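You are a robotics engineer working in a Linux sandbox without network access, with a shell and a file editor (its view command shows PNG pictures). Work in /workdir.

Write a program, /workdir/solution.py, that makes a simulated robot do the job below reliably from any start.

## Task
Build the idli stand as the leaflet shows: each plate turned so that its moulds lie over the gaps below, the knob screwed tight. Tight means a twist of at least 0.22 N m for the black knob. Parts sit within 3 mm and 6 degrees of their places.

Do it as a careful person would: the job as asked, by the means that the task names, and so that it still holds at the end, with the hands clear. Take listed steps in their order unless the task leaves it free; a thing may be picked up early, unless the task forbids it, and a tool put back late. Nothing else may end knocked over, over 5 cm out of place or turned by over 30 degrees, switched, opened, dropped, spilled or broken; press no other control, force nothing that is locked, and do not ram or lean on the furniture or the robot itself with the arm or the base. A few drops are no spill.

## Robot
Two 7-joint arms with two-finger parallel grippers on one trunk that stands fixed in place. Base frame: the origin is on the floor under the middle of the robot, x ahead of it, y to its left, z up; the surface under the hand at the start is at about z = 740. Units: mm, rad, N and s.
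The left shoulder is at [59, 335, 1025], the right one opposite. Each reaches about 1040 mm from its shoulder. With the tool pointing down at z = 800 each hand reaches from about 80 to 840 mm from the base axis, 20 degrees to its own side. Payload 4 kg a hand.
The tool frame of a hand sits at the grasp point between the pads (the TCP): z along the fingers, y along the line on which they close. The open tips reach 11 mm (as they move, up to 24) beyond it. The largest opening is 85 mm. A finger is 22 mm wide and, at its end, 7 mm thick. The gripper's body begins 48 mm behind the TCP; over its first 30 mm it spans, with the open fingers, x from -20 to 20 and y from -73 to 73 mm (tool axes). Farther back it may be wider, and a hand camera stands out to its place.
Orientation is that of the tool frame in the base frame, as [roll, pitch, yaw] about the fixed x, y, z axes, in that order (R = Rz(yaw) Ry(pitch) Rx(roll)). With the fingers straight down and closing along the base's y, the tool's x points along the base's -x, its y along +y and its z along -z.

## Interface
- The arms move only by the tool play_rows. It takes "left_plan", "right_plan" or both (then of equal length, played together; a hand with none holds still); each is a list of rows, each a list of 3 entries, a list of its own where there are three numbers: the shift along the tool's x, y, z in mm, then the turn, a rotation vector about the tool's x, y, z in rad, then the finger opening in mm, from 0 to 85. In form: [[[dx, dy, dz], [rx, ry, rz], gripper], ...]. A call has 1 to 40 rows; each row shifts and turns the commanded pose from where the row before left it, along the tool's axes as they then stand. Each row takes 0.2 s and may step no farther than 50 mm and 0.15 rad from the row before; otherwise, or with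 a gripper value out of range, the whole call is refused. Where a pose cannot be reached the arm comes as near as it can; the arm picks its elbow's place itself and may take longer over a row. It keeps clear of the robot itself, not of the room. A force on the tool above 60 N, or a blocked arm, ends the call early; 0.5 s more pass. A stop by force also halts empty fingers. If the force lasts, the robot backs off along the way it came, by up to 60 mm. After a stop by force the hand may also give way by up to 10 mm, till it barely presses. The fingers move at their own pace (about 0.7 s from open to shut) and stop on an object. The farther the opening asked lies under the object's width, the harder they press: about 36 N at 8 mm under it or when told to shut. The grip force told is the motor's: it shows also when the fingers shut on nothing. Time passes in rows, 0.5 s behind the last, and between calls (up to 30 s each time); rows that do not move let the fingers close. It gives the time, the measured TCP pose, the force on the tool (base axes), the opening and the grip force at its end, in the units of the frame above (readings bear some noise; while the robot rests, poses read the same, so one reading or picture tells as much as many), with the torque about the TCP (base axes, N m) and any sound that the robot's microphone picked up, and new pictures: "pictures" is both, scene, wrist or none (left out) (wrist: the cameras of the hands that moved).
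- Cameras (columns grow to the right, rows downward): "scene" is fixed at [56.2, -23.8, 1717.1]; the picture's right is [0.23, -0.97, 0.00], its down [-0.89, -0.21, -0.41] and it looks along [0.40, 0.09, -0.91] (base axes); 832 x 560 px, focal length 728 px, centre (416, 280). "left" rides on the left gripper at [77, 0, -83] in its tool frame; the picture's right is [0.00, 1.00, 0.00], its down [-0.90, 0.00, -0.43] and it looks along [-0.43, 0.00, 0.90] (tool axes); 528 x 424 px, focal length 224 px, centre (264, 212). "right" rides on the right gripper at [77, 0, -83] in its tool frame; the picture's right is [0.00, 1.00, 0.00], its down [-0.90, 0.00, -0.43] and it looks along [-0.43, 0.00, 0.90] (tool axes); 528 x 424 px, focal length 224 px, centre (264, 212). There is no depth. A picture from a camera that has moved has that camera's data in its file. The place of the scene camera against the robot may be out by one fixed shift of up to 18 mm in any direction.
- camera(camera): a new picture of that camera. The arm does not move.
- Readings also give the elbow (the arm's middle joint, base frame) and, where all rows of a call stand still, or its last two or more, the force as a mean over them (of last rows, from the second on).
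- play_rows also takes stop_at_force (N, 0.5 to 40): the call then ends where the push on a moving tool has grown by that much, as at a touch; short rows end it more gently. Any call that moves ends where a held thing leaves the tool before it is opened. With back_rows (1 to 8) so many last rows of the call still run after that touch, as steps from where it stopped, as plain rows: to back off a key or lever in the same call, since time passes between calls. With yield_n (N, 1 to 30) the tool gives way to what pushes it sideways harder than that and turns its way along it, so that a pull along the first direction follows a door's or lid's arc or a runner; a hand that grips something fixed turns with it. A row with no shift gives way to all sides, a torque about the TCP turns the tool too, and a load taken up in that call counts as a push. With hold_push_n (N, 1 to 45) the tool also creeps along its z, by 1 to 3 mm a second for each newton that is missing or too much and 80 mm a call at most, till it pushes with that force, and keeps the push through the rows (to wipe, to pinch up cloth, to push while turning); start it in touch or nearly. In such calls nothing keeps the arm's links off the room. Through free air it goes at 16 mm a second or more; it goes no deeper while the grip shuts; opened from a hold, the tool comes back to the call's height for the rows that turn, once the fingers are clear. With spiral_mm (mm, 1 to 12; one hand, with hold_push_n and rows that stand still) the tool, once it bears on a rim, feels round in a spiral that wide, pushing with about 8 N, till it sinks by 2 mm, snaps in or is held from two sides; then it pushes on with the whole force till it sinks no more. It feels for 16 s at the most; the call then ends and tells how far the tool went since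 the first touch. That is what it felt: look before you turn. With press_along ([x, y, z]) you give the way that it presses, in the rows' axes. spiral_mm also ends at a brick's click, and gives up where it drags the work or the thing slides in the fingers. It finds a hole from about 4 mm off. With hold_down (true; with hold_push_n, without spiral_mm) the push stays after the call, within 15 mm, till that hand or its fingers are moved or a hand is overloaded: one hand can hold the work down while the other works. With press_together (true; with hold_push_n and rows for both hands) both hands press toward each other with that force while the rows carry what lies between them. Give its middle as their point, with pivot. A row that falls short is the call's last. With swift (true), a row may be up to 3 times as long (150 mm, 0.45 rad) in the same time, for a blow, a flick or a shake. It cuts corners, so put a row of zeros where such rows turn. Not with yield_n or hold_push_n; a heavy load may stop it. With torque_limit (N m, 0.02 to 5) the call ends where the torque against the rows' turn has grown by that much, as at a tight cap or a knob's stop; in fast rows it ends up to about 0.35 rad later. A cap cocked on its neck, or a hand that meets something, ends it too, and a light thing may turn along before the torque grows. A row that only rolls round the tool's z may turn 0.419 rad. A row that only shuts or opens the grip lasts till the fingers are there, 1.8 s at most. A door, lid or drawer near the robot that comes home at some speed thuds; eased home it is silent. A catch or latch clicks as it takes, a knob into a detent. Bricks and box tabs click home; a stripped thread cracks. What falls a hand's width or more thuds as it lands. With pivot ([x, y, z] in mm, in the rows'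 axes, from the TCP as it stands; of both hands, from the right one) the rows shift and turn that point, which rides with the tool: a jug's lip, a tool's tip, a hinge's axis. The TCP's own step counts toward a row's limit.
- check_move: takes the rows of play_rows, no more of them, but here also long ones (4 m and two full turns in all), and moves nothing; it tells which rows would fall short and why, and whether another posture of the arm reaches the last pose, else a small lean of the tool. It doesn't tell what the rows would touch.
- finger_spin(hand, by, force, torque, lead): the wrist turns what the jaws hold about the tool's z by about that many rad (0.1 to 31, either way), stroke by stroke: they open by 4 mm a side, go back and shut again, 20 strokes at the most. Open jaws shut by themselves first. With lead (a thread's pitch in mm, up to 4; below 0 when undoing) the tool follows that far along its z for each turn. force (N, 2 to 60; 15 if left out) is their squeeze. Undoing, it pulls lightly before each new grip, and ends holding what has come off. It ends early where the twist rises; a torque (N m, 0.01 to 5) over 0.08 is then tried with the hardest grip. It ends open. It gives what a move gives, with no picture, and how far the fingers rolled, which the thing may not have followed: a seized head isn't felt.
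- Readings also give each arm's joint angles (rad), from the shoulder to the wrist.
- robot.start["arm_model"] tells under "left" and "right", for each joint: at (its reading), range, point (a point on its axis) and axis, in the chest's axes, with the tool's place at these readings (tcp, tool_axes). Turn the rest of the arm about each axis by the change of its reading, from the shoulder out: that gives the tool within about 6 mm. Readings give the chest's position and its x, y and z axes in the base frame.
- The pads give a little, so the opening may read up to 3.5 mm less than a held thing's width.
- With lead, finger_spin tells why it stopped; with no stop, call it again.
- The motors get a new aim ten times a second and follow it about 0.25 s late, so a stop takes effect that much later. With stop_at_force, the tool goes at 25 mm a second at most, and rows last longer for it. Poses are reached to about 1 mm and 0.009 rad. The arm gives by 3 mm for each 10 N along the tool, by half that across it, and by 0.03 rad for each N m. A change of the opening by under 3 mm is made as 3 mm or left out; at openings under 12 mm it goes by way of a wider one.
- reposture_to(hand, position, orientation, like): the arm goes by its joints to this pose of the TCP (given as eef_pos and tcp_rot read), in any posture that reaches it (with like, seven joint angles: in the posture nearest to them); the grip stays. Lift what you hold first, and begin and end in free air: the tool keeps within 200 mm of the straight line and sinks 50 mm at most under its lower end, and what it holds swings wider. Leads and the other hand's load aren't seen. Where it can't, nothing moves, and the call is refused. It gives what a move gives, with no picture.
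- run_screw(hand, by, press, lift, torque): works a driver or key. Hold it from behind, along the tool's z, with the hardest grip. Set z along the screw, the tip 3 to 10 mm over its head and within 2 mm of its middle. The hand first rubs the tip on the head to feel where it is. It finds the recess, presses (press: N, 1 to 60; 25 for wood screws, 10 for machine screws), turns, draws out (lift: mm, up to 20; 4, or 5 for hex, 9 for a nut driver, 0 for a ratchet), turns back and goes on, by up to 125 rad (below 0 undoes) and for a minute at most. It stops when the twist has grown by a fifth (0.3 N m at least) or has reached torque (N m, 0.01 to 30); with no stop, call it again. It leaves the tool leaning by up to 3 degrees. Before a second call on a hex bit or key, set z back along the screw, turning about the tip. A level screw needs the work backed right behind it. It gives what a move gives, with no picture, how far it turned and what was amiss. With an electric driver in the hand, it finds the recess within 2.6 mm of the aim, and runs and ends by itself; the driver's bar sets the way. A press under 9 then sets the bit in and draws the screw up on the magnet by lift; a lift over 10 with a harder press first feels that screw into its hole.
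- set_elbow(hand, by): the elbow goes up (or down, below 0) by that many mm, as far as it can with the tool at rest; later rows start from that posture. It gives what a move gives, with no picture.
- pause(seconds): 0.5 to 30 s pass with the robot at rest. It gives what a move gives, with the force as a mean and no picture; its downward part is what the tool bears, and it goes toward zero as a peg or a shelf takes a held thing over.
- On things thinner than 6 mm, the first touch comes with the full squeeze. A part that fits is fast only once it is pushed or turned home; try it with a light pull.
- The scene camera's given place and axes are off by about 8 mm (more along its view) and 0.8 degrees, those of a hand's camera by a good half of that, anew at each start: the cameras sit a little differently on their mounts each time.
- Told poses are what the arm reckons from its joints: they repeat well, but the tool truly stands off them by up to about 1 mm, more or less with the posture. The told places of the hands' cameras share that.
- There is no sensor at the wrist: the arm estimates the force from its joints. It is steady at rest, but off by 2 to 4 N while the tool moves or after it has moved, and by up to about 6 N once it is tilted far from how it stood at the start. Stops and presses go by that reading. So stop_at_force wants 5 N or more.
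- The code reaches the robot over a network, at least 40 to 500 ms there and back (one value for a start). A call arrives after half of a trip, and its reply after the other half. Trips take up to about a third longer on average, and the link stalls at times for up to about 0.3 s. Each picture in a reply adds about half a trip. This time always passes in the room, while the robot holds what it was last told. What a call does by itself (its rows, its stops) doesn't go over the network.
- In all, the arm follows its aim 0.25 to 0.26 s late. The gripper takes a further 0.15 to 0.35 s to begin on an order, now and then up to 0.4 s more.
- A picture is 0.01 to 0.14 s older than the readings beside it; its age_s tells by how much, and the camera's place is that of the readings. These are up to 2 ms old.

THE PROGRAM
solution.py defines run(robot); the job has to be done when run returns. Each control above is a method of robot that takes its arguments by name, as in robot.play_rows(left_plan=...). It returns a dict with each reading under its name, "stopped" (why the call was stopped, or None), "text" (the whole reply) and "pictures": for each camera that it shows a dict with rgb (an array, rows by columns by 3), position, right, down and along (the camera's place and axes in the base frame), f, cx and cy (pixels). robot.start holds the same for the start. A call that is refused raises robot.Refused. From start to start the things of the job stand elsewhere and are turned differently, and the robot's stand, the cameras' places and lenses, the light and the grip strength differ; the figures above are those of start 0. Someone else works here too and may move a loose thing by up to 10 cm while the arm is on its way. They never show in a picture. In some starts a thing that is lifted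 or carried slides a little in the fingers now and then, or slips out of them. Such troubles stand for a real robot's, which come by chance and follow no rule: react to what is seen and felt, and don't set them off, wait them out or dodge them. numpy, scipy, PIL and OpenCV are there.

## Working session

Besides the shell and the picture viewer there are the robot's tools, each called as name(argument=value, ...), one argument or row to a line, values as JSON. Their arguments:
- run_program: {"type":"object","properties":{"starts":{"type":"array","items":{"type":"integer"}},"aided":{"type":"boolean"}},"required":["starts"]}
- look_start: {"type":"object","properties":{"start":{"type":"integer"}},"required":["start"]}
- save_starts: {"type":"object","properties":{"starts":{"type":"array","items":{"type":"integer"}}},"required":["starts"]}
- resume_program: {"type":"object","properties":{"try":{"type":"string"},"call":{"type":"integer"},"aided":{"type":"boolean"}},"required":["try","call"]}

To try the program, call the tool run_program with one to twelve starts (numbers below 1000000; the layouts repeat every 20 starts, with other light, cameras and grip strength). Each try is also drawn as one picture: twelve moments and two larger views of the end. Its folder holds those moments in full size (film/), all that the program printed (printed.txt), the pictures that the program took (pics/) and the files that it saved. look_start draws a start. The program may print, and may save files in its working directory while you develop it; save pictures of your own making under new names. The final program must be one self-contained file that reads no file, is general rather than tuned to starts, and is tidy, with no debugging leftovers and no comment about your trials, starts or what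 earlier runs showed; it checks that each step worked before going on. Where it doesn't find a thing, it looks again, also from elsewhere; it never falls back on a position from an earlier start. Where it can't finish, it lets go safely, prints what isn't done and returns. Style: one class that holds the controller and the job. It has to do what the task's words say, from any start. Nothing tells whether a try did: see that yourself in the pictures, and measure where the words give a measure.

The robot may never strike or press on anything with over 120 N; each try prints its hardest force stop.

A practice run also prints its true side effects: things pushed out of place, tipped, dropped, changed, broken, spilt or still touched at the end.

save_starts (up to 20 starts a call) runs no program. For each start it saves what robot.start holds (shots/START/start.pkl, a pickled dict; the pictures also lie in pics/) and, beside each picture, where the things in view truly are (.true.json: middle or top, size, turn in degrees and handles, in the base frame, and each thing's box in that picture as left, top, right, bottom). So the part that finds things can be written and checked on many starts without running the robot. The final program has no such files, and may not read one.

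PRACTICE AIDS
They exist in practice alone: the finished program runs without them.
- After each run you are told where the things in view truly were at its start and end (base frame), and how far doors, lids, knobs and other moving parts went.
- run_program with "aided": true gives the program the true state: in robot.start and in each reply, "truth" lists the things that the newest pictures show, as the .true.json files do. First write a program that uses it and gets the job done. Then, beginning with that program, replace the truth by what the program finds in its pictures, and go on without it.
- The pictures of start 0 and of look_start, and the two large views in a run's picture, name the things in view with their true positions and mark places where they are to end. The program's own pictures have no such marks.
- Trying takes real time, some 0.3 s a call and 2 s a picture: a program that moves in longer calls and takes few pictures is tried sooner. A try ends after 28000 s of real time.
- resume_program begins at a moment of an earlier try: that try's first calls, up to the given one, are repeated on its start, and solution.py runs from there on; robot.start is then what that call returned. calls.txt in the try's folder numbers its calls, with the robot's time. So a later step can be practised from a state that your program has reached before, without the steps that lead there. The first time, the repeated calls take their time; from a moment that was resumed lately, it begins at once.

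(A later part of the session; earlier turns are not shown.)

```bash
cd /workdir && sed -n 1,340p dev/p_job.py
```

```text
def holding_point(kind, lean):
    """Where the middle of a held part's underside lies in the tool frame."""
    part, side = PARTS[kind], np.sign(lean)
    lowest_corner = np.array([PAD_HALF * side, 0, tip_reach(part.width)])
    return lowest_corner + tool_axes(0, lean).T @ [(2.0 if kind == "washer" else 4.0) * side, 0, -part.tips]


def fitting_yaw(kind, place, yaw):
    """The yaw nearest to the given one at which the pads lie flat on the part."""
    if askew(place):
        axis = axis_of(place)
        off, allowed = wrap(np.arctan2(axis[1], axis[0]) - yaw, np.pi), 0.04 / np.hypot(axis[0], axis[1])
        return yaw + off - np.clip(off, -allowed, allowed)
    if PARTS[kind].period:
        return yaw + wrap(place[3] + PARTS[kind].period / 2 - np.pi / 8 - yaw, np.pi / 4)
    return yaw


def grasp_pose(kind, place, yaw, lean, table):
    """The pose in which a part is gripped, such that the hand has this lean once the part is upright."""
    axis = axis_of(place)
    pitch = lean + np.arctan2(-axis @ heading(yaw), axis[2])
    pose = pose_for(place[:3], holding_point(kind, lean), yaw, pitch)
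    if askew(place):
        under = tip_reach(PARTS[kind].width) * np.cos(pitch) + PAD_HALF * abs(np.sin(pitch))
        pose[2] = max(pose[2], table + under + 1)
    return pose


class IdliStand:
    """The controller and the job."""

    def __init__(self, robot):
        self.robot = robot
        self.state = robot.start
        self.models = {hand: self.arm_model(hand) for hand in HANDS}
        self.opening = {hand: 85.0 for hand in HANDS}
        self.aim = {hand: np.zeros(5) for hand in HANDS}
        self.aim_axes, self.parked_arm = {}, {}
        for hand in HANDS:
            self.adopt_pose(hand)
        self.mount = {hand: np.zeros(6) for hand in HANDS}
        self.working = None  # the hand that is not parked
        self.table = 740.0
        self.loose, self.room, self.clutter = {}, None, None
        self.surveys = 0
        self.to_do = list(STEPS)
        self.top = None  # the place of the foot, later of the uppermost plate
        self.seat = PARTS["foot"].height  # the height over the table that the next part comes to rest on
        self.held = None

    # ------------------------------------------------------------------------------------ motion

    def arm_model(self, hand):
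        told, chest = self.state["arm_model"][hand], np.array(self.state["chest position"])
        axis = np.array(told["axis"])
        return SimpleNamespace(at=np.array(told["at"]), range=np.array(told["range"]),
                               point=np.array(told["point"]) + chest, tcp=np.array(told["tcp"]) + chest,
                               axis=axis / np.linalg.norm(axis, axis=1)[:, None], tool=np.array(told["tool_axes"]).T)

    def measured(self, hand):
        return (np.array(self.state[hand + "_eef_pos"], float),
                Rotation.from_euler("xyz", self.state[hand + "_tcp_rot"]).as_matrix())

    def point_of(self, hand, in_hand):
        tcp, axes = self.measured(hand)
        return tcp + axes @ in_hand

    def joints(self, hand):
        return np.array(self.state[hand + "_joint angles"], float)

    def adopt_pose(self, hand):
        """Take the measured pose for the commanded one."""
        tcp, axes = self.measured(hand)
        yaw = np.arctan2(-axes[0, 1], axes[1, 1])
        yaw = self.aim[hand][3] + wrap(yaw - self.aim[hand][3])
        self.aim[hand], self.aim_axes[hand] = np.r_[tcp, yaw, np.arctan2(-axes[2, 0], -axes[2, 2])], axes

    def rows_through(self, hand, poses, step):
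        """The rows that lead through the poses, and the pose after each row."""
        rows, passed = [], []
        here, axes = self.aim[hand], self.aim_axes[hand]
        for pose in poses:
            start, change = here, pose - here
            count = int(max(np.linalg.norm(change[:3]) / step, np.linalg.norm(change[3:]) / 0.125)) + 1
            for share in np.linspace(0, 1, count + 1)[1:]:
                there = start + share * change
                goal = tool_axes(there[3], there[4])
                rows.append([(axes.T @ (there - here)[:3]).tolist(),
                             Rotation.from_matrix(axes.T @ goal).as_rotvec().tolist(), float(self.opening[hand])])
                passed.append(there)
                here, axes = there, goal
        return rows, passed

    def move(self, hand, *poses, step=40.0, **options):
        """Go through the poses in straight lines.  False if the arm was stopped or fell short."""
        rows, passed = self.rows_through(hand, poses, step)
        for first in range(0, len(rows), 40):
            self.state = self.robot.play_rows(**{hand + "_plan": rows[first:first + 40]}, **options)
            self.aim[hand] = passed[first:first + 40][-1]
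            self.aim_axes[hand] = tool_axes(*self.aim[hand][3:])
            if self.state["stopped"] or "out of reach" in self.state["text"]:
                self.adopt_pose(hand)
                return False
        return True

    def shift_by(self, hand, shift, **options):
        return self.move(hand, self.aim[hand] + np.r_[shift, 0, 0], **options)

    def bring(self, hand, in_hand, point, **options):
        """Bring a point of the tool to a point nearby, and work off what the arm lags."""
        for gain in (1.0, 0.8, 0.6):
            miss = point - self.point_of(hand, in_hand)
            if np.abs(miss).max() < 0.6:
                break
            if not self.shift_by(hand, gain * miss, **options):
                return False
        self.aim[hand] = np.r_[self.measured(hand)[0], self.aim[hand][3:]]
        return True

    def above(self, pose):
        return raised(pose, max(self.table + TRAVEL - pose[2], 0))

    def rise(self, hand):
        """Go straight up till the hand, and what it holds, is above the rod."""
        short = self.table + TRAVEL - self.aim[hand][2]
        return short < 5 or self.shift_by(hand, [0, 0, short], step=25)

    def travel(self, hand, pose):
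        """Go to a pose by way of the free air above the rod."""
        return self.rise(hand) and self.move(hand, self.above(pose), pose)

    def grip(self, hand, opening):
        self.opening[hand] = float(opening)
        self.state = self.robot.play_rows(**{hand + "_plan": [[[0, 0, 0], [0, 0, 0], float(opening)]]})

    def holds(self, hand, kind):
        return -4 < self.state[hand + "_finger_gap"] - PARTS[kind].width < 4

    def park(self, hand):
        """Take the hand out of the way, and give its arm an easy posture there."""
        pose = PARKED * [1, SIDE[hand], 1, SIDE[hand], 1]
        self.rise(hand)
        self.opening[hand] = 85.0
        self.move(hand, pose)
        orientation = Rotation.from_matrix(tool_axes(*pose[3:])).as_euler("xyz")
        with suppress(self.robot.Refused):
            self.state = self.robot.reposture_to(hand=hand, position=pose[:3].tolist(),
                                                 orientation=orientation.tolist(), like=EASY_POSTURE.tolist())
            self.aim[hand] = pose
            self.adopt_pose(hand)
        tcp, _, places, _ = arm_chain(self.models[hand], self.joints(hand)[None])
        self.parked_arm[hand] = arm_points(tcp, places)[0]
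        self.working = None

    def use(self, hand):
        if self.working not in (None, hand):
            self.park(self.working)
        self.working = hand

    def strains(self, hand, paths):
        paths = np.array([[self.aim[hand], *path] for path in paths])
        return arm_follow(self.models[hand], self.joints(hand), paths, self.parked_arm[HANDS[hand == "left"]])[1]

    # ----------------------------------------------------------------------------------- looking

    def look(self, hand):
        self.state = self.robot.pause(seconds=0.5)
        return remounted(make_view(self.robot.camera(camera=hand)["pictures"][hand]), self.mount[hand])

    def top_kind(self):
        return "foot" if self.to_do.count("plate") == STEPS.count("plate") else "plate"

    def see_stand(self, view):
        """Measure where the stand is, by its foot or its uppermost plate."""
        for reach in (8, 120):
            seen = locate(view, self.top_kind(), self.top, reach, LEVEL if self.top_kind() == "plate" else RESTING)
            if seen is not None:
                self.top = np.r_[seen[:2], self.top[2], seen[3:]]
                return True
        return False

    def read_table(self, views, thorough):
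        """Find the stand, the parts that are still to go on, and the other things.  True if none is missing."""
        if self.top_kind() == "foot":
            stands = find_parts(views, "foot", self.table, 1, [], thorough)
            self.top = stands[0] if stands else self.top
        else:
            stands = any(self.see_stand(view) for view in views)
        if self.top is None:
            return False
        known = [(self.top_kind(), self.top - [0, 0, down, 0, 0, 0])
                 for down in np.arange(0, self.top[2] - self.table + 10, 34)]
        for kind in ("plate", "knob", "washer", "sleeve"):
            count = self.to_do.count(kind)
            self.loose[kind] = find_parts(views, kind, self.table, count, known, thorough) if count else []
            known += [(kind, place) for place in self.loose[kind]]
        spots = [(place, PARTS[kind].radius) for kind, place in known]
        self.room, self.clutter = map_table(views, self.table, spots + [(self.top, 120)])
        return stands and all(len(places) == self.to_do.count(kind) for kind, places in self.loose.items())

    def survey(self):
        """Look over the table with both hands, and from further places if something is missing."""
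        self.surveys += 1
        if self.surveys > SURVEYS:
            raise RuntimeError("too many attempts have failed")
        views = []
        for spots, thorough in zip(SURVEY_SPOTS, (False, True)):
            for hand in sorted(HANDS, key=lambda name: name != self.working):
                self.use(hand)
                self.opening[hand] = 85.0
                for x, y, yaw in spots:
                    self.travel(hand, np.array([x, SIDE[hand] * y, self.table + 310, SIDE[hand] * yaw, 0]))
                    views.append(self.look(hand))
            if self.read_table(views, thorough):
                return
        if self.top is None:
            raise RuntimeError("the foot is nowhere to be seen")
        if self.to_do and not self.loose[self.to_do[0]]:
            raise RuntimeError("the next %s is nowhere to be seen" % self.to_do[0])

    def calibrate(self, hand):
        """Find how the hand's camera sits on its mount, from several views of a plate.  Gives the table's height."""
        for _ in range(3):
            if not self.loose["plate"]:
                break
            things = self.obstacles()
            tours = [[pose_for(place[:3] + [0, 0, height], [0, 0, 20], SIDE[hand] * yaw, lean)
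                      for yaw, lean, height in CALIBRATION_VIEWS] for place in self.loose["plate"]]
            tours = [[pose if clearance(pose, 85, things) > 20 else raised(pose, 100) for pose in tour]
                     for tour in tours]
            best = int(self.strains(hand, tours).argmin())
            self.use(hand)
            self.opening[hand] = 85.0
            self.travel(hand, tours[best][0])
            views, places, guess = [], [], self.loose["plate"][best]
            for pose in tours[best]:
                self.move(hand, pose)
                view = self.look(hand)
                seen = locate(view, "plate", guess, 20, LOOSE)
                if seen is not None:
                    guess = np.r_[guess[:3], seen[3], 0, 0]
                    views.append(view)
                    places.append(seen)
            if len(views) >= len(CALIBRATION_VIEWS) - 1:
                mount, place, error = fit_mount(views, places)
                if error < 0.45:
                    self.mount[hand] = mount
                    return place[2]
            self.survey()
        raise RuntimeError("the %s camera could not be calibrated" % hand)

    # ---------------------------------------------------------------------------------- planning

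    def obstacles(self, but=None, finished=False):
        """Points on all that the hand must not touch, with the stand as it is or as it will be when finished."""
        part = PARTS["plate" if finished else self.top_kind()]
        height = self.table + STACK if finished else self.top[2] + part.top + 1
        points = [self.clutter, column(self.top, 4, self.table, self.table + ROD),
                  column(self.top, part.radius, self.table, height)]
        for kind, places in self.loose.items():
            shape = column([0, 0], PARTS[kind].radius, 0, PARTS[kind].top + 3)
            points += [placed(shape, place) for place in places if place is not but]
        return np.vstack(points)

    def options(self, hand, kind, listed, goals, finished):
        """The ways in which a hand has room to take a part to one of the goals.

        A goal is a point for the part's underside, and the yaw that a plate must have there or None.
        """
        part, things = PARTS[kind], self.obstacles(listed, finished)
        grips = [(listed, lean) for lean in LEANS]
        if kind == "sleeve" and askew(listed):
            other_end = np.r_[placed([0, 0, part.height], listed), 0, -listed[4:]]
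            grips = [(place, lean) for place in (listed, other_end) for lean in RIGHTING_LEANS]

        def room_at(pose):
            return min(clearance(raised(pose, up), part.width + OPEN_BY, things) for up in (0, 35, 80, 140, 200))

        for place, lean in grips:
            end_rooms = {}
            for yaw in np.unique(fitting_yaw(kind, place, SIDE[hand] * GRASP_YAWS).round(6)):
                grasp = grasp_pose(kind, place, yaw, lean, self.table)
                room = room_at(grasp) if -0.95 < grasp[4] < 0.78 else 0
                for index, (point, turned) in enumerate(goals if room > (12 if finished else 3) else []):
                    yaws = SIDE[hand] * PLACE_YAWS
                    if turned is not None:
                        yaws = np.unique((yaws + wrap(yaw + turned - place[3] - yaws, part.period)).round(3))
                    for end_yaw in yaws:
                        end = pose_for(point, holding_point(kind, lean), end_yaw, lean)
                        if (index, end_yaw) not in end_rooms:
                            end_rooms[index, end_yaw] = room_at(end)
                        if end_rooms[index, end_yaw] > 5:
                            yield SimpleNamespace(hand=hand, kind=kind, listed=listed, place=place, point=point,
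                                                  lean=lean, grasp=grasp, end=end, room=room)

    def plan(self, kind, places, goals, finished=False):
        """The easiest way to take one of the parts to one of the goals; None if there is none."""
        best, least = None, np.inf
        for hand in HANDS:
            options = [option for place in places for option in self.options(hand, kind, place, goals, finished)]
            paths = [[self.above(option.grasp), option.grasp, self.above(option.grasp), self.above(option.end),
                      option.end] for option in options]
            for option, strain in zip(options, self.strains(hand, paths) if options else []):
                from_stand = np.linalg.norm((option.place - self.top)[:2]) - PARTS[kind].radius
                cost = (2 * strain ** 2 + 0.5 * abs(option.lean) + 0.05 * abs(option.end[3] - option.grasp[3])
                        + 2.5 / option.room + 0.1 * (hand != self.working) + min(from_stand, 130) / 40)
                if strain < 1 and cost < least:
                    best, least = option, cost
        return best

    def hemmed_in(self, kind, place):
        """Whether a small part would be hard to take beside the finished stack of plates."""
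        over_rod = np.r_[self.top[:2], self.table + ROD], None
        return (kind != "plate" and np.linalg.norm((place - self.top)[:2]) < 170
                and self.plan(kind, [place], [over_rod], finished=True) is None)

    def seat_for(self, kind):
        """The goal on the rod for the next part."""
        level = self.table + self.seat - PARTS[kind].under + (THREAD if kind == "knob" else 0)
        turned = self.top[3] + np.pi / 4 if kind == self.top_kind() else None
        return np.r_[self.top[:2], level], turned

    def free_spots(self, kind):
        """A few places on the bare table, clear of the stand, that both arms reach well."""
        spots, room = MAP[::10, ::10].reshape(-1, 2), self.room[::10, ::10].ravel()
        for other, places in self.loose.items():
            for place in places:
                room = np.minimum(room, np.linalg.norm(spots - place[:2], axis=1) - PARTS[other].radius)
        room = (room - PARTS[kind].radius) * (np.linalg.norm(spots - self.top[:2], axis=1) > 180)
        costs = np.linalg.norm(spots - [430, 0], axis=1) + 12 * np.maximum(40 - room, 0)
        costs[room < 10] = np.inf
        goals = []
        while len(goals) < 3 and np.isfinite(costs.min()):
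            spot = spots[costs.argmin()]
            goals.append((np.r_[spot, self.table], None))
            costs[np.linalg.norm(spots - spot, axis=1) < 60] = np.inf
        return goals
```

```bash
cd /workdir && sed -n 340,660p dev/p_job.py; cat dev/p_dbg.py
```

```text
        return goals

    # ---------------------------------------------------------------------------------- handling

    def pick(self, plan):
        """Take the part, looking at it on the way down.  False if it is not there, moves or is missed."""
        hand, kind, part = plan.hand, plan.kind, PARTS[plan.kind]
        self.use(hand)
        self.opening[hand] = part.width + OPEN_BY
        place, views = plan.place, []
        slack = LOOSE if kind == "plate" else LYING if askew(place) else RESTING
        for height in (110, part.height - part.tips + 10, 0):
            pose = grasp_pose(kind, place, fitting_yaw(kind, place, plan.grasp[3]), plan.lean, self.table)
            if not views:
                arrived = self.travel(hand, raised(pose, height))
            elif height:
                arrived = self.move(hand, raised(pose, height), step=25)
            else:
                in_hand = (place[:3] - pose[:3]) @ tool_axes(*pose[3:])
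                arrived = (self.move(hand, raised(pose, 4), step=5, stop_at_force=7)
                           and self.bring(hand, in_hand, place[:3], step=2, stop_at_force=7))
            views.append(self.look(hand))
            seen = locate(views[-1], kind, place, 10, slack, sure=0.3)
            if not arrived or seen is None or (len(views) > 1 and np.linalg.norm((seen - place)[:2]) > 4):
                return False
            place = refine(views, kind, seen, LEVEL if len(views) > 1 and slack is RESTING else slack)
        self.grip(hand, 0)
        seen = locate(self.look(hand), kind, place, 4, slack, sure=0.25)
        if seen is None or not self.holds(hand, kind):
            self.grip(hand, part.width + OPEN_BY)
            return False
        self.loose[kind] = [other for other in self.loose[kind] if other is not plan.listed]
        self.held = SimpleNamespace(hand=hand, kind=kind, lean=plan.lean, origin=seen, origin_yaw=pose[3])
        self.note_hold(seen)
        return True

    def note_hold(self, place):
        """Keep where the held part is against the tool."""
        tcp, axes = self.measured(self.held.hand)
        self.held.point = axes.T @ (place[:3] - tcp)
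        self.held.axes = axes.T @ placed(np.eye(3), np.r_[0, 0, 0, place[3:]]).T

    def held_place(self):
        tcp, axes = self.measured(self.held.hand)
        return place_from(tcp + axes @ self.held.point, axes @ self.held.axes)

    def lift(self):
        """Lift the held part above the rod, drawing a plate out from under the others first."""
        away = (self.held.origin - self.top)[:2]
        out = 170 - np.linalg.norm(away)
        if self.held.kind == "plate" and out > 0:
            self.shift_by(self.held.hand, np.r_[away / np.linalg.norm(away), 0.6] * min(out, 50), step=10)
        return self.rise(self.held.hand) and self.holds(self.held.hand, self.held.kind)

    def check_hold(self, view, allowed):
        """Measure the part's place in the fingers anew.  False if it is gone, askew or has slid more than allowed."""
        kind, place = self.held.kind, self.held_place()
        slid = drop_of(view, kind, place)
        if slid is None or not self.holds(self.held.hand, kind):
            return False
        place[2] -= slid if slid > 3 or kind == "plate" else 0
        if kind == "plate":
            place = locate(view, kind, place, 4, LOOSE, sure=0.25)
            if place is None:
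                return False
        self.note_hold(place)
        return slid <= allowed and not askew(place)

    def lower(self, level, step):
        """Lower the held part's underside to a level.  False if it meets something on the way."""
        drop = self.held_place()[2] - level
        return drop <= 0 or self.shift_by(self.held.hand, [0, 0, -drop], step=step, stop_at_force=6)

    def let_go(self):
        self.grip(self.held.hand, PARTS[self.held.kind].width + OPEN_BY)
        hand, self.held = self.held.hand, None
        self.rise(hand)

    def put_down(self, point, yaw):
        """Set the held part upright on the table.  False if it is lost or does not get down there."""
        held, down = self.held, False
        if self.holds(held.hand, held.kind):
            self.travel(held.hand, pose_for(point + [0, 0, 40], held.point, yaw, held.lean))
        if self.holds(held.hand, held.kind):
            down = self.lower(self.table + 9, 5) and not self.lower(self.table - 9, 1)
            self.loose[held.kind].append(np.r_[point[:2], self.table, self.held_place()[3], 0, 0])
        self.let_go()
        return down

    def put_back(self):
        self.put_down(np.r_[self.held.origin[:2], self.table], self.held.origin_yaw)

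    def move_aside(self, kind, places):
        """Try to set one of the parts upright at a free place.  False if no hand can get at it."""
        plan = self.plan(kind, places, self.free_spots(kind))
        if plan is None:
            return False
        done = self.pick(plan)
        if done:
            self.lift()
            done = self.put_down(plan.point, plan.end[3])
        if not done:
            self.survey()
        return True

    def tidy(self, before_plate):
        """Stand up the parts that have fallen, and move away those that a plate would hem in."""
        for _ in range(TRIES):
            untidy = ((kind, place) for kind, places in self.loose.items() for place in places
                      if askew(place) or (before_plate and self.hemmed_in(kind, place)))
            if not any(self.move_aside(kind, [place]) for kind, place in untidy):
                return

    # ---------------------------------------------------------------------------------- building

    def line_up(self, plan):
        """Carry the held part to just above the rod, a plate turned as it must lie.  False if that fails."""
        hand, kind, held = plan.hand, plan.kind, self.held
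        tip, yaw = self.table + ROD - PARTS[kind].under, plan.end[3]
        if not (self.lift() and self.check_hold(self.look(hand), 3 if kind == "plate" else 10)
                and self.travel(hand, pose_for(np.r_[self.top[:2], tip + 28], held.point, yaw, plan.lean))):
            return False
        view = self.look(hand)
        if not self.check_hold(view, 10) or not (kind == "plate" or self.see_stand(view)):
            return False
        turned = self.seat_for(kind)[1]
        if turned is not None:
            yaw += wrap(turned - self.held_place()[3], np.pi / 2)
        return self.move(hand, pose_for(np.r_[self.top[:2], tip + 12], held.point, yaw, plan.lean))

    def thread(self):
        """Lead the held part down the rod till it is felt to rest on its seat.  False if it does not get there."""
        hand, kind = self.held.hand, self.held.kind
        tip, seat = self.table + ROD - PARTS[kind].under, self.seat_for(kind)[0]
        for peck in range(PECKS):
            over = np.r_[seat[:2], tip + 4] + 0.8 * np.sqrt(peck) * heading(2.4 * peck)
            self.bring(hand, self.held.point, over, step=5)
            if self.lower(max(tip - 20, seat[2] + 5), 2):
                for _ in range(3):
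                    if self.lower(seat[2] + 5, 5):
                        break
                if self.lower(seat[2] - 12, 1):
                    return False
            height = self.held_place()[2] - seat[2]
            if not self.holds(hand, kind) or height < -7:
                return False
            if height < 1.5:
                return True
            self.shift_by(hand, [0, 0, tip + 4 - self.held_place()[2]], step=8)
        return False

    def settle_plate(self, plan, place):
        """See that the plate just put on has its moulds over the gaps below, and turn it if it has not."""
        turned = None if self.to_do.count("plate") == STEPS.count("plate") - 1 else self.top[3] + np.pi / 4
        self.top = np.r_[self.top[:2], plan.point[2], place[3], 0, 0]
        for _ in range(3):
            if not self.see_stand(self.look(plan.hand)):
                self.survey()
            off = 0 if turned is None else wrap(turned - self.top[3], np.pi / 2)
            if abs(off) < 0.06:
                return
            if self.pick(SimpleNamespace(**{**vars(plan), "place": self.top, "grasp": plan.end})):
                yaw = self.aim[plan.hand][3] + off
                self.move(plan.hand, pose_for(self.held_place()[:3], self.held.point, yaw, plan.lean))
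                self.let_go()
        raise RuntimeError("a plate does not lie with its moulds over the gaps below")

    def put_on(self, plan):
        """Take a part and put it on the stand.  False if it did not get there."""
        kind, part = plan.kind, PARTS[plan.kind]
        if kind == "plate":
            self.use(plan.hand)
            self.travel(plan.hand, self.above(plan.end))
            if not self.see_stand(self.look(plan.hand)):
                return False
        if not self.pick(plan):
            return False
        if not (self.line_up(plan) and self.thread()):
            self.put_back()
            return False
        place = self.held_place()
        self.let_go()
        self.to_do.pop(0)
        if kind != "knob":
            self.seat += part.height - part.under
        if kind == "plate":
            self.settle_plate(plan, place)
        return True

    def add(self, kind):
        """Put the next part on the stand, looking over the table again whenever that fails."""
        for _ in range(TRIES):
            if not self.loose[kind]:
                self.survey()
            self.tidy(before_plate=kind == "plate")
            plan = self.plan(kind, [place for place in self.loose[kind] if not askew(place)], [self.seat_for(kind)])
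            if plan is not None:
                if self.put_on(plan):
                    return
                self.survey()
            elif self.working:
                self.park(self.working)
            elif not self.move_aside(kind, self.loose[kind]):
                raise RuntimeError("no hand can get at the " + kind)
        raise RuntimeError("the %s did not go onto the rod" % kind)

    # ---------------------------------------------------------------------------------- screwing

    def plan_strokes(self):
        """The hand, its lean, its first yaw and the stroke with which the knob is best turned."""
        point, options = self.seat_for("knob")[0], []
        for hand in HANDS:
            for lean, stroke in STROKES:
                hold, yaws = holding_point("knob", lean), SIDE[hand] * np.arange(0.4, 4.0, 0.2) + stroke / 2
                paths = [[pose_for(point + [0, 0, up], hold, yaw - share * stroke, lean)
                          for up, share in ((45, 0), (0, 0), (0, 0.33), (0, 0.67), (0, 1))] for yaw in yaws]
                rooms = np.array([min(clearance(pose, 50, self.clutter) for pose in path) for path in paths])
                costs = (self.strains(hand, paths) + 5 / (rooms + 1) + abs(lean) + 0.03 * np.abs(yaws - stroke / 2)
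                         + 0.1 * (hand != self.working))
                options += [(cost, hand, lean, yaw, stroke) for cost, yaw in zip(costs, yaws)]
        return min(options)[1:]

    def take_knob(self, hand, hold, yaw, lean, level, push):
        """Grip the knob and push down on it by so much of the arm's give, so that the stand does not turn along."""
        self.move(hand, pose_for(np.r_[self.top[:2], level], hold, yaw, lean))
        self.see_stand(self.look(hand))
        self.bring(hand, hold, np.r_[self.top[:2], level])
        self.grip(hand, 0)
        if not self.holds(hand, "knob"):
            raise RuntimeError("the knob is not on the rod")
        before = np.array(self.state[hand + "_ft_force"])
        self.shift_by(hand, [0, 0, -push], step=4)
        for _ in range(2):
            sideways = (self.state[hand + "_ft_force"] - before) * [1, 1, 0]
            if np.linalg.norm(sideways) > 3:
                self.shift_by(hand, 0.3 * sideways)

    def turn_knob(self, hand, hold, by):
        """Turn the gripped knob clockwise.  Gives the twist that the hand then reads."""
        axis, (yaw, lean) = self.aim[hand][:3] + self.aim_axes[hand] @ hold, self.aim[hand][3:]
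        turns = np.linspace(0, by, int(by / 0.12) + 2)[1:]
        self.move(hand, *[pose_for(axis, hold, yaw - turn, lean) for turn in turns])
        return self.state[hand + "_ft_torque"][2]

    def release_knob(self, hand):
        self.shift_by(hand, self.measured(hand)[0] - self.aim[hand][:3], step=4)
        self.grip(hand, PARTS["knob"].width + OPEN_BY)

    def view_knob(self, hand, hold, yaw, lean):
        """Hover over the knob and look at it and the stand.  Gives the knob's place, or None."""
        for _ in range(3):
            before = self.top
            self.use(hand)
            self.opening[hand] = PARTS["knob"].width + OPEN_BY
            self.travel(hand, pose_for(self.seat_for("knob")[0] + [0, 0, 45], hold, yaw, lean))
            view = self.look(hand)
            if not self.see_stand(view):
                self.survey()
            elif np.linalg.norm((self.top - before)[:2]) < 10:
                place = np.r_[self.top[:2], self.table + self.seat, 0, 0, 0]
                place[2] -= drop_of(view, "knob", place) or 0
                return locate(view, "knob", place, 3, sure=0.25)
        raise RuntimeError("the stand is not seen")

    def screw_knob(self):
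        """Run the knob down in whole strokes, then turn it on in small steps while reading its twist."""
        hand, lean, yaw, stroke = self.plan_strokes()
        hold, idle, excess = holding_point("knob", lean), [], 0.0
        seen = self.view_knob(hand, hold, yaw, lean)
        yaw = yaw if seen is None else fitting_yaw("knob", seen, yaw)
        for turns in np.arange(0, 10, stroke / (2 * np.pi)):
            level = self.table + self.seat + max(THREAD - turns, 0)
            self.take_knob(hand, hold, yaw, lean, level, 3 if turns < FREE_TURNS else 19)
            if turns < FREE_TURNS:
                idle.append(self.turn_knob(hand, hold, stroke))
            else:
                for _ in range(round(stroke / KNOB_STEP)):
                    excess = max(excess + self.turn_knob(hand, hold, KNOB_STEP) - np.median(idle) - TIGHT, 0)
                    if excess > SURELY_TIGHT:
                        break
            self.release_knob(hand)
            if excess > SURELY_TIGHT:
                seen = self.view_knob(hand, hold, yaw, lean)
                if seen is not None and seen[2] > self.table + self.seat + 4:
                    raise RuntimeError("the knob is tight but not down on the washer")
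                return
        raise RuntimeError("the knob did not get tight")

    # --------------------------------------------------------------------------------------- job

    def build(self):
        for hand in HANDS:
            self.park(hand)
        self.survey()
        self.table = np.mean([self.calibrate(hand) for hand in HANDS[::-1]])
        self.survey()
        while self.to_do:
            self.add(self.to_do[0])
        self.screw_knob()

    def run(self):
        try:
            self.build()
            print("The idli stand is built and its knob is tight.")
        except (RuntimeError, self.robot.Refused) as trouble:
            print("Not finished: %s.  Still to do: %s." % (trouble, ", ".join(self.to_do + ["tighten the knob"])))
            if self.held:
                self.put_back()
            elif self.working and not self.opening[self.working]:
                self.release_knob(self.working)
        if self.working:
            self.park(self.working)


def run(robot):
    IdliStand(robot).run()

# ---- development wrapper
import pickle as _pk, sys as _sys, time as _tm
class _Log:
    def __init__(s, robot):
        s._r = robot; s.Refused = robot.Refused; s.start = robot.start; s.log = [('start', {}, s._pack(robot.start), [])]
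    def _pack(s, r):
        r = dict(r); r['pictures'] = {k: dict(v, rgb=cv2.imencode('.png', v['rgb'])[1].tobytes()) for k, v in (r.get('pictures') or {}).items()}
        return r
    def __getattr__(s, n):
        f = getattr(s._r, n)
        def call(**k):
            fr = _sys._getframe(1); st = []
            while fr and fr.f_code.co_name != 'run':
                if fr.f_code.co_name not in ('_w', '<genexpr>'): st.append(fr.f_code.co_name)
                fr = fr.f_back
            r = f(**k); s.log.append((n, k, s._pack(r), st[::-1])); return r
        return call
def _spy(name, after, before=lambda s, *a, **k: None):
    old = getattr(IdliStand, name)
    def _w(s, *a, **k):
        b = before(s, *a, **k); r = old(s, *a, **k); t = after(s, r, b, *a, **k)
        if t is not None: print(name, *t)
        return r
    setattr(IdliStand, name, _w)
_r = lambda x, n=1: np.round(np.asarray(x, float), n).tolist()
_spy('calibrate', lambda s, r, b, h: (h, _r(r), _r(s.mount[h], 5)))
_spy('read_table', lambda s, r, b, v, th: (th, bool(r), None if s.top is None else _r(s.top[:2], 0), {k: [_r(p[:2], 0) + ([_r(p[2], 0), _r(np.linalg.norm(p[4:]), 2)] if askew(p) else []) for p in P] for k, P in s.loose.items()}))
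_spy('pick', lambda s, r, b, p: (r, p.kind, p.hand, _r(p.place[:2], 0), p.lean, _r(p.grasp[3:], 2), _r(p.end[3], 2), _r(p.room), _r(s.held.origin, 3) if r else ''))
_spy('check_hold', lambda s, r, b, v, al: (r, s.held.kind, _r(s.held_place()[:3] - b[:3]), _r(s.held_place()[4:], 3)), lambda s, *a: s.held_place())
_spy('thread', lambda s, r, b: (r, s.held.kind, _r(s.held_place()[2] - s.seat_for(s.held.kind)[0][2]), 'pecks', sum(1 for l in s.robot.log[b:] if l[2].get('stopped')) - 1), lambda s: len(s.robot.log))
_spy('settle_plate', lambda s, r, b, *a: (_r(np.degrees(wrap(s.top[3] - b - np.pi / 4, np.pi / 2))) if s.to_do.count('plate') < 3 else 0.0,), lambda s, *a: s.top[3])
_spy('put_down', lambda s, r, b, p, y: (r, _r(p, 0)))
_spy('turn_knob', lambda s, r, b, h, hold, by: (_r(by, 2), r, s.state[h + '_ft_force'][2], _r(s.top[:2], 0), _r(np.degrees(s.top[3]), 0)))
_spy('view_knob', lambda s, r, b, *a: (None if r is None else _r(r[2] - s.table - s.seat), _r(s.top[:2], 0), _r(np.degrees(s.top[3]), 0)))
_run = run
def run(robot):
    w = _Log(robot)
    import builtins
    out = []; real = builtins.print
    def pr(*a):
        out.append('%d ' % (len(w.log) - 1) + ' '.join(map(str, a)))
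    globals()['print'] = pr
    try: _run(w)
    finally:
        _pk.dump(w.log, open('log.pkl', 'wb')); open('notes.txt', 'w').write('\n'.join(out) + '\n'); real(out[-1])
```

```bash
cd /workdir && ls runs/015_start7; grep -v turn_knob runs/015_start7/notes.txt | cut -c1-230; grep turn_knob runs/015_start7/notes.txt | cut -c1-100 | awk 'NR<14 || NR%4==0'
```

```text
calls.txt
film
film.png
log.pkl
notes.txt
pics
printed.txt
solution.py
18 read_table False True [459.0, 9.0] {'plate': [[534.0, -207.0], [361.0, 259.0], [556.0, 205.0], [357.0, -221.0]], 'knob': [[292.0, -24.0]], 'washer': [[613.0, -49.0]], 'sleeve': [[326.0, 106.0], [228.0, -84.0], [588.0, 65.0], [3
37 calibrate right 740.7 [4.15336, 0.41519, -3.23145, 0.00403, -0.0066, 0.00914]
59 calibrate left 741.2 [0.34723, -2.38899, -1.32662, -0.00676, -0.00228, -0.00571]
74 read_table False True [456.0, 13.0] {'plate': [[360.0, 257.0], [532.0, -205.0], [556.0, 204.0], [354.0, -219.0]], 'knob': [[293.0, -25.0]], 'washer': [[612.0, -47.0]], 'sleeve': [[326.0, 105.0], [226.0, -80.0], [355.0, -4.0], [
87 pick True sleeve right [355.0, -4.0] 0.61 [-1.08, 0.61] -0.6 10.5 [355.842, -2.468, 740.228, -0.09, 0.0, 0.0]
90 check_hold True sleeve [0.0, 0.0, 0.0] [0.0, -0.0]
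93 check_hold True sleeve [0.0, -0.0, 0.0] [-0.001, 0.0]
98 thread True sleeve -0.5 pecks 0
115 pick True sleeve left [589.0, 68.0] 0.0 [1.86, 0.0] 1.8 30.0 [586.453, 70.295, 739.742, 1.179, 0.0, 0.0]
121 put_down True [310.0, -90.0, 741.0]
137 pick True plate left [360.0, 257.0] 0.61 [2.09, 0.61] 0.6 30.0 [359.994, 258.388, 740.629, 0.129, 0.002, 0.001]
140 check_hold True plate [0.3, -0.4, -0.3] [-0.002, 0.001]
143 check_hold True plate [1.2, 0.3, 0.1] [0.004, -0.006]
148 thread True plate -0.8 pecks 0
152 settle_plate 0.0
165 pick True sleeve left [326.0, 105.0] 0.61 [0.82, 0.61] 0.6 23.2 [326.685, 106.004, 740.156, 0.882, 0.0, 0.0]
168 check_hold True sleeve [0.0, 0.0, 0.0] [-0.0, 0.0]
171 check_hold True sleeve [0.0, -0.0, 0.0] [-0.002, 0.002]
177 thread True sleeve -0.3 pecks 0
195 pick True plate left [556.0, 204.0] 0.5 [1.21, 0.5] 0.6 23.0 [556.419, 204.072, 740.546, 0.03, 0.003, -0.002]
198 check_hold True plate [0.2, 0.2, -0.1] [0.001, -0.004]
201 check_hold True plate [0.6, 0.2, -0.0] [-0.002, -0.005]
206 thread True plate -0.7 pecks 0
210 settle_plate -0.2
225 pick True sleeve right [310.0, -90.0] 0.5 [-1.08, 0.5] -0.6 17.8 [311.184, -89.084, 739.797, 1.397, 0.0, 0.0]
228 check_hold True sleeve [0.0, 0.0, 0.0] [0.0, 0.0]
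231 check_hold True sleeve [0.0, -0.0, 0.0] [0.002, -0.004]
237 thread True sleeve -0.8 pecks 0
256 pick True plate right [532.0, -205.0] 0.0 [-1.31, 0.0] -1.76 30.0 [532.334, -204.693, 739.941, 0.656, -0.002, 0.006]
259 check_hold True plate [0.2, 0.1, -0.5] [-0.003, 0.004]
262 check_hold True plate [-0.3, 0.2, 0.1] [0.003, 0.009]
268 thread True plate -1.2 pecks 0
272 settle_plate -0.3
287 pick True sleeve left [226.0, -80.0] 0.0 [1.6, 0.0] 1.8 13.4 [224.655, -80.826, 739.89, 1.187, 0.0, 0.0]
290 check_hold True sleeve [0.0, 0.0, 0.0] [-0.002, -0.0]
293 check_hold True sleeve [0.0, 0.0, 0.0] [-0.002, 0.004]
298 thread True sleeve -0.9 pecks 0
316 pick True plate left [354.0, -219.0] 0.0 [0.05, 0.0] -0.19 30.0 [353.263, -221.248, 740.619, -0.336, -0.001, -0.004]
319 check_hold True plate [0.1, -0.2, -0.5] [-0.002, 0.002]
322 check_hold True plate [0.1, 0.3, -0.1] [0.003, 0.001]
327 thread True plate -0.9 pecks 0
331 settle_plate 0.1
346 pick True washer right [612.0, -47.0] 0.0 [-2.38, 0.0] -1.8 6.5 [612.256, -46.014, 740.845, 0.789, 0.0, 0.0]
349 check_hold True washer [0.0, 0.0, 0.0] [0.001, 0.001]
352 check_hold True washer [0.0, 0.0, 0.0] [0.001, -0.004]
356 thread True washer -0.0 pecks 0
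371 pick True knob right [293.0, -25.0] 0.0 [-0.32, 0.0] -0.6 30.0 [292.579, -21.906, 739.741, -0.051, 0.0, 0.0]
374 check_hold True knob [0.0, 0.0, 0.0] [0.004, -0.004]
377 check_hold True knob [0.0, 0.0, 0.0] [0.002, -0.005]
387 thread True knob -2.0 pecks 1
392 view_knob 4.5 [459.0, 15.0] -34.0
837 view_knob -3.0 [492.0, 46.0] -276.0
837 The idli stand is built and its knob is tight.
400 turn_knob 3.14 -0.15 3.4 [459.0, 15.0] -34.0
409 turn_knob 3.14 -0.19 1.9 [462.0, 19.0] -41.0
418 turn_knob 3.14 -0.06 4.8 [464.0, 22.0] -46.0
427 turn_knob 3.14 0.01 2.5 [465.0, 25.0] -48.0
436 turn_knob 3.14 0.19 3.6 [468.0, 27.0] -53.0
445 turn_knob 3.14 0.07 3.5 [472.0, 30.0] -59.0
454 turn_knob 3.14 -0.13 4.5 [475.0, 33.0] -66.0
465 turn_knob 3.14 -0.1 5.4 [477.0, 36.0] -69.0
474 turn_knob 3.14 -0.16 3.5 [477.0, 37.0] -70.0
486 turn_knob 0.11 0.2 16.7 [478.0, 39.0] -72.0
487 turn_knob 0.11 -0.01 16.7 [478.0, 39.0] -72.0
488 turn_knob 0.11 -0.19 17.5 [478.0, 39.0] -72.0
489 turn_knob 0.11 -0.03 17.0 [478.0, 39.0] -72.0
492 turn_knob 0.11 -0.12 18.0 [478.0, 39.0] -72.0
496 turn_knob 0.11 0.09 16.1 [478.0, 39.0] -72.0
500 turn_knob 0.11 -0.1 14.8 [478.0, 39.0] -72.0
504 turn_knob 0.11 -0.19 14.2 [478.0, 39.0] -72.0
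508 turn_knob 0.11 0.0 13.0 [478.0, 39.0] -72.0
512 turn_knob 0.11 0.03 13.9 [478.0, 39.0] -72.0
525 turn_knob 0.11 -0.06 17.7 [480.0, 40.0] -72.0
529 turn_knob 0.11 -0.12 17.1 [480.0, 40.0] -72.0
533 turn_knob 0.11 -0.03 16.9 [480.0, 40.0] -72.0
537 turn_knob 0.11 -0.14 15.9 [480.0, 40.0] -72.0
541 turn_knob 0.11 -0.18 14.6 [480.0, 40.0] -72.0
545 turn_knob 0.11 -0.07 13.3 [480.0, 40.0] -72.0
549 turn_knob 0.11 -0.26 13.7 [480.0, 40.0] -72.0
562 turn_knob 0.11 -0.11 18.4 [481.0, 42.0] -73.0
566 turn_knob 0.11 -0.19 17.1 [481.0, 42.0] -73.0
570 turn_knob 0.11 -0.03 17.4 [481.0, 42.0] -73.0
574 turn_knob 0.11 0.0 15.4 [481.0, 42.0] -73.0
578 turn_knob 0.11 -0.04 13.8 [481.0, 42.0] -73.0
582 turn_knob 0.11 -0.11 14.3 [481.0, 42.0] -73.0
586 turn_knob 0.11 -0.09 14.1 [481.0, 42.0] -73.0
600 turn_knob 0.11 0.06 17.6 [482.0, 43.0] -77.0
604 turn_knob 0.11 0.15 16.5 [482.0, 43.0] -77.0
608 turn_knob 0.11 -0.1 10.8 [482.0, 43.0] -77.0
612 turn_knob 0.11 0.23 7.8 [482.0, 43.0] -77.0
616 turn_knob 0.11 0.08 7.1 [482.0, 43.0] -77.0
620 turn_knob 0.11 0.22 7.5 [482.0, 43.0] -77.0
624 turn_knob 0.11 0.01 5.6 [482.0, 43.0] -77.0
639 turn_knob 0.11 0.0 12.3 [487.0, 43.0] -61.0
643 turn_knob 0.11 0.15 7.0 [487.0, 43.0] -61.0
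647 turn_knob 0.11 0.18 6.9 [487.0, 43.0] -61.0
651 turn_knob 0.11 0.08 6.7 [487.0, 43.0] -61.0
655 turn_knob 0.11 -0.19 5.1 [487.0, 43.0] -61.0
659 turn_knob 0.11 0.1 6.6 [487.0, 43.0] -61.0
663 turn_knob 0.11 -0.15 5.3 [487.0, 43.0] -61.0
677 turn_knob 0.11 0.08 10.6 [489.0, 44.0] -105.0
681 turn_knob 0.11 0.08 7.8 [489.0, 44.0] -105.0
685 turn_knob 0.11 0.05 6.3 [489.0, 44.0] -105.0
689 turn_knob 0.11 0.09 7.0 [489.0, 44.0] -105.0
693 turn_knob 0.11 0.16 6.0 [489.0, 44.0] -105.0
697 turn_knob 0.11 0.14 5.8 [489.0, 44.0] -105.0
701 turn_knob 0.11 -0.05 4.4 [489.0, 44.0] -105.0
714 turn_knob 0.11 0.18 12.0 [491.0, 45.0] -148.0
718 turn_knob 0.11 0.04 7.1 [491.0, 45.0] -148.0
722 turn_knob 0.11 0.27 6.6 [491.0, 45.0] -148.0
726 turn_knob 0.11 0.08 5.2 [491.0, 45.0] -148.0
730 turn_knob 0.11 0.02 5.6 [491.0, 45.0] -148.0
734 turn_knob 0.11 0.09 5.7 [491.0, 45.0] -148.0
738 turn_knob 0.11 0.32 4.4 [491.0, 45.0] -148.0
751 turn_knob 0.11 0.03 11.0 [492.0, 45.0] -186.0
755 turn_knob 0.11 0.01 7.9 [492.0, 45.0] -186.0
759 turn_knob 0.11 0.1 6.5 [492.0, 45.0] -186.0
763 turn_knob 0.11 0.08 5.4 [492.0, 45.0] -186.0
767 turn_knob 0.11 0.11 6.0 [492.0, 45.0] -186.0
771 turn_knob 0.11 0.07 6.6 [492.0, 45.0] -186.0
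775 turn_knob 0.11 0.11 5.5 [492.0, 45.0] -186.0
790 turn_knob 0.11 0.07 10.1 [491.0, 44.0] -223.0
794 turn_knob 0.11 0.2 7.2 [491.0, 44.0] -223.0
798 turn_knob 0.11 0.01 6.7 [491.0, 44.0] -223.0
802 turn_knob 0.11 -0.04 6.9 [491.0, 44.0] -223.0
806 turn_knob 0.11 0.2 6.1 [491.0, 44.0] -223.0
810 turn_knob 0.11 0.11 5.8 [491.0, 44.0] -223.0
814 turn_knob 0.11 0.18 4.7 [491.0, 44.0] -223.0
827 turn_knob 0.11 0.12 10.7 [493.0, 44.0] -268.0
831 turn_knob 0.11 0.22 7.3 [493.0, 44.0] -268.0
```

```bash
cd /workdir && grep -v turn_knob runs/015_start1/notes.txt | cut -c1-230; grep turn_knob runs/015_start1/notes.txt | cut -c1-100 | awk 'NR<14 || NR%4==0'; cat dev/tr.py dev/lg.py
```

```text
18 read_table False True [420.0, 4.0] {'plate': [[332.0, 194.0], [560.0, 212.0], [338.0, -239.0], [535.0, -216.0]], 'knob': [[264.0, 25.0]], 'washer': [[552.0, -30.0]], 'sleeve': [[292.0, -53.0], [312.0, 57.0], [542.0, 89.0], [628
37 calibrate right 741.6 [1.89575, 4.36741, 4.84196, -0.00237, -0.00418, -0.00134]
59 calibrate left 741.0 [-1.70333, -2.63795, -4.92287, -0.00074, -0.00543, 0.00599]
74 read_table False True [417.0, -2.0] {'plate': [[328.0, 191.0], [557.0, 209.0], [345.0, -238.0], [542.0, -215.0]], 'knob': [[258.0, 22.0]], 'washer': [[559.0, -31.0]], 'sleeve': [[299.0, -54.0], [306.0, 54.0], [538.0, 85.0], [62
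80 pick False sleeve right [299.0, -54.0] 0.61 [-1.34, 0.61] -0.6 18.3 
95 read_table False True [416.0, -1.0] {'plate': [[329.0, 192.0], [557.0, 209.0], [541.0, -216.0], [345.0, -238.0]], 'knob': [[258.0, 22.0]], 'washer': [[559.0, -31.0]], 'sleeve': [[307.0, 54.0], [537.0, 85.0], [298.0, 8.0], [624.
108 pick True sleeve left [624.0, 28.0] 0.61 [0.56, 0.61] 0.6 22.7 [625.401, 27.727, 740.141, 0.67, 0.0, 0.0]
111 check_hold True sleeve [0.0, -0.0, 0.0] [-0.001, 0.001]
114 check_hold True sleeve [0.0, 0.0, 0.0] [-0.004, -0.004]
119 thread True sleeve -1.2 pecks 0
134 pick True washer left [559.0, -31.0] 0.0 [1.86, 0.0] 1.8 30.0 [558.697, -31.196, 739.925, 0.772, 0.0, 0.0]
140 put_down True [280.0, -120.0, 741.0]
153 pick True sleeve left [307.0, 54.0] 0.0 [0.82, 0.0] 0.6 19.5 [308.463, 53.421, 739.989, -2.43, 0.0, 0.0]
159 put_down True [595.0, 75.0, 741.0]
176 pick True sleeve right [298.0, 8.0] 0.0 [-0.3, 0.0] -0.0 14.9 [298.346, 7.367, 740.056, -0.241, 0.0, 0.0]
182 put_down True [580.0, -90.0, 741.0]
198 pick True plate right [541.0, -216.0] 0.61 [-1.39, 0.61] -0.6 30.0 [541.418, -216.502, 740.514, 0.573, -0.003, -0.004]
201 check_hold True plate [-0.1, -0.1, 0.4] [-0.003, -0.005]
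204 check_hold True plate [0.4, 0.4, -0.3] [0.005, 0.0]
209 thread True plate -0.8 pecks 0
213 settle_plate 0.0
227 pick True sleeve right [580.0, -90.0] 0.61 [-1.34, 0.61] -1.2 25.9 [580.509, -90.691, 739.887, 0.299, 0.0, 0.0]
230 check_hold True sleeve [0.0, 0.0, 0.0] [-0.0, -0.0]
233 check_hold True sleeve [0.0, 0.0, 0.0] [-0.001, -0.002]
246 thread True sleeve -1.2 pecks 2
264 pick True plate right [345.0, -238.0] 0.5 [-2.29, 0.5] -1.39 30.0 [344.881, -239.233, 740.778, -0.325, -0.002, -0.001]
267 check_hold True plate [0.3, 0.4, -0.2] [0.0, -0.003]
270 check_hold True plate [0.7, -0.4, 0.2] [-0.0, -0.011]
282 thread True plate -0.8 pecks 2
286 settle_plate 0.1
300 pick True sleeve right [595.0, 75.0] 0.5 [-0.3, 0.5] -0.6 15.1 [596.823, 75.703, 740.183, -4.023, 0.0, 0.0]
303 check_hold True sleeve [0.0, 0.0, 0.0] [0.0, 0.001]
306 check_hold True sleeve [0.0, -0.0, 0.0] [0.003, -0.001]
313 thread True sleeve -1.1 pecks 0
331 pick True plate right [329.0, 192.0] 0.0 [-0.88, 0.0] -1.39 30.0 [328.387, 192.527, 740.81, 0.298, -0.001, 0.001]
334 check_hold True plate [0.1, 0.0, -0.5] [0.001, 0.003]
337 check_hold True plate [-0.5, 0.4, -4.7] [0.004, 0.004]
342 thread True plate -0.7 pecks 0
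346 settle_plate -0.3
360 pick True sleeve right [537.0, 85.0] 0.0 [-1.86, 0.0] -1.8 13.1 [537.778, 86.15, 741.584, -1.088, 0.0, 0.0]
363 check_hold True sleeve [0.0, 0.0, 0.0] [0.0, 0.0]
366 check_hold True sleeve [0.0, 0.0, 0.0] [-0.001, 0.006]
373 thread True sleeve -0.0 pecks 0
393 pick True plate left [557.0, 209.0] 0.0 [1.03, 0.0] 1.75 30.0 [556.907, 209.041, 740.506, -0.143, -0.002, -0.002]
396 put_down False [557.0, 209.0, 741.0]
410 read_table False True [417.0, 0.0] {'plate': [[559.0, 209.0]], 'knob': [[258.0, 22.0]], 'washer': [[281.0, -120.0]], 'sleeve': []}
428 pick True plate left [559.0, 209.0] 0.0 [1.03, 0.0] 1.75 30.0 [558.25, 209.49, 740.484, -0.147, -0.001, -0.002]
431 check_hold True plate [-0.1, -0.2, 0.0] [-0.003, 0.002]
434 check_hold True plate [0.2, -0.4, -0.2] [0.002, 0.003]
440 thread True plate -1.0 pecks 0
444 settle_plate 0.2
457 pick True washer left [281.0, -120.0] 0.0 [0.04, 0.0] 0.0 30.0 [280.398, -121.638, 739.9, -2.025, 0.0, 0.0]
460 check_hold True washer [0.0, 0.0, 0.0] [0.0, -0.0]
463 check_hold True washer [0.0, 0.0, 0.0] [0.002, 0.005]
469 thread True washer -1.2 pecks 0
484 pick True knob left [258.0, 22.0] 0.0 [-0.11, 0.0] 0.0 26.3 [257.55, 20.921, 740.949, -0.335, 0.0, 0.0]
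487 check_hold True knob [0.0, 0.0, 0.0] [-0.0, 0.0]
490 check_hold True knob [0.0, -0.0, 0.0] [-0.002, 0.0]
495 thread True knob -1.3 pecks 0
500 view_knob 5.5 [418.0, 0.0] 33.0
724 view_knob -0.0 [449.0, 0.0] 5.0
724 The idli stand is built and its knob is tight.
507 turn_knob 3.14 -0.01 7.2 [418.0, 0.0] 33.0
516 turn_knob 3.14 0.21 6.3 [420.0, 1.0] 31.0
525 turn_knob 3.14 0.12 7.3 [423.0, 1.0] 28.0
534 turn_knob 3.14 0.11 4.3 [428.0, 1.0] 25.0
545 turn_knob 3.14 0.1 6.3 [431.0, 1.0] 22.0
554 turn_knob 3.14 0.06 6.2 [435.0, 2.0] 20.0
563 turn_knob 3.14 0.02 7.2 [437.0, 2.0] 18.0
573 turn_knob 3.14 0.08 5.4 [440.0, 2.0] 15.0
582 turn_knob 3.14 0.09 3.5 [443.0, 2.0] 12.0
593 turn_knob 0.11 0.18 25.8 [445.0, 2.0] 11.0
594 turn_knob 0.11 0.16 27.4 [445.0, 2.0] 11.0
595 turn_knob 0.11 0.13 26.3 [445.0, 2.0] 11.0
596 turn_knob 0.11 0.27 25.8 [445.0, 2.0] 11.0
599 turn_knob 0.11 0.14 27.7 [445.0, 2.0] 11.0
603 turn_knob 0.11 0.11 23.8 [445.0, 2.0] 11.0
607 turn_knob 0.11 0.05 24.4 [445.0, 2.0] 11.0
611 turn_knob 0.11 0.15 23.5 [445.0, 2.0] 11.0
615 turn_knob 0.11 0.21 24.1 [445.0, 2.0] 11.0
619 turn_knob 0.11 0.16 23.9 [445.0, 2.0] 11.0
633 turn_knob 0.11 0.15 23.6 [445.0, 1.0] 11.0
637 turn_knob 0.11 0.14 24.8 [445.0, 1.0] 11.0
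641 turn_knob 0.11 0.16 23.7 [445.0, 1.0] 11.0
645 turn_knob 0.11 0.14 24.8 [445.0, 1.0] 11.0
649 turn_knob 0.11 0.1 22.6 [445.0, 1.0] 11.0
653 turn_knob 0.11 0.16 24.7 [445.0, 1.0] 11.0
657 turn_knob 0.11 0.08 21.8 [445.0, 1.0] 11.0
672 turn_knob 0.11 0.1 24.1 [447.0, 1.0] 10.0
676 turn_knob 0.11 0.19 24.7 [447.0, 1.0] 10.0
680 turn_knob 0.11 0.24 24.4 [447.0, 1.0] 10.0
684 turn_knob 0.11 0.08 22.9 [447.0, 1.0] 10.0
688 turn_knob 0.11 0.18 23.6 [447.0, 1.0] 10.0
692 turn_knob 0.11 0.1 23.9 [447.0, 1.0] 10.0
696 turn_knob 0.11 0.22 20.8 [447.0, 1.0] 10.0
710 turn_knob 0.11 0.31 27.4 [448.0, 0.0] 6.0
714 turn_knob 0.11 0.4 25.5 [448.0, 0.0] 6.0
718 turn_knob 0.11 0.59 19.9 [448.0, 0.0] 6.0
# trace how the true places of the job's things changed
import sys; from u import *
L=load(sys.argv[1]); seen=[]
for i,(n,k,r,fr) in enumerate(L):
    T=[t for t in (r.get('truth') or []) if any(x in t['name'] for x in sys.argv[2:])]
    for t in T:
        c=np.array(t['centre']); key=(t['name'],c,t['tilt'])
        if not any(s[0]==t['name'] and np.abs(s[1]-c).max()<4 and abs(s[2]-t['tilt'])<4 for s in seen):
            seen.append(key)
            if i>20: print(i,'/'.join(fr[1:4]),t['name'][-6:],c.astype(int),t['yaw'],t['tilt'])
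import sys; from u import *
np.set_printoptions(suppress=True,linewidth=220,precision=1)
def dump(run,a,b,names=None):
    last="right"
    L=load(run)
    for i in range(a,min(b,len(L))):
        n,k,r,fr=L[i]
        if n=='camera':
            T=r.get('truth') or []
            T=T if isinstance(T,list) else T.get('things',[])
            print(i,'cam','/'.join(fr[1:]),[(t['name'][:9],t['centre'],t.get('yaw'),t.get('tilt')) for t in T if names and any(x in t['name'] for x in names)]); continue
        h='left' if 'left_plan' in k or k.get('hand')=='left' else 'right' if 'right_plan' in k or k.get('hand')=='right' else last
        last=h; o={x:v for x,v in k.items() if x in('stop_at_force','torque_limit')}
        print(i,round(r['clock']),n[:5],h[0],'/'.join(fr[-3:]),len(k.get(h+'_plan',[])),np.array(r[h+'_eef_pos']),np.array(r[h+'_ft_force']),'T%.2f'%r[h+'_ft_torque'][2],r[h+'_finger_gap'],r[h+'_grasp_force'],(r['stopped'] or '')[:50])
if __name__=='__main__': 
    last='right'; dump(sys.argv[1],int(sys.argv[2]),int(sys.argv[3]),sys.argv[4:])
```

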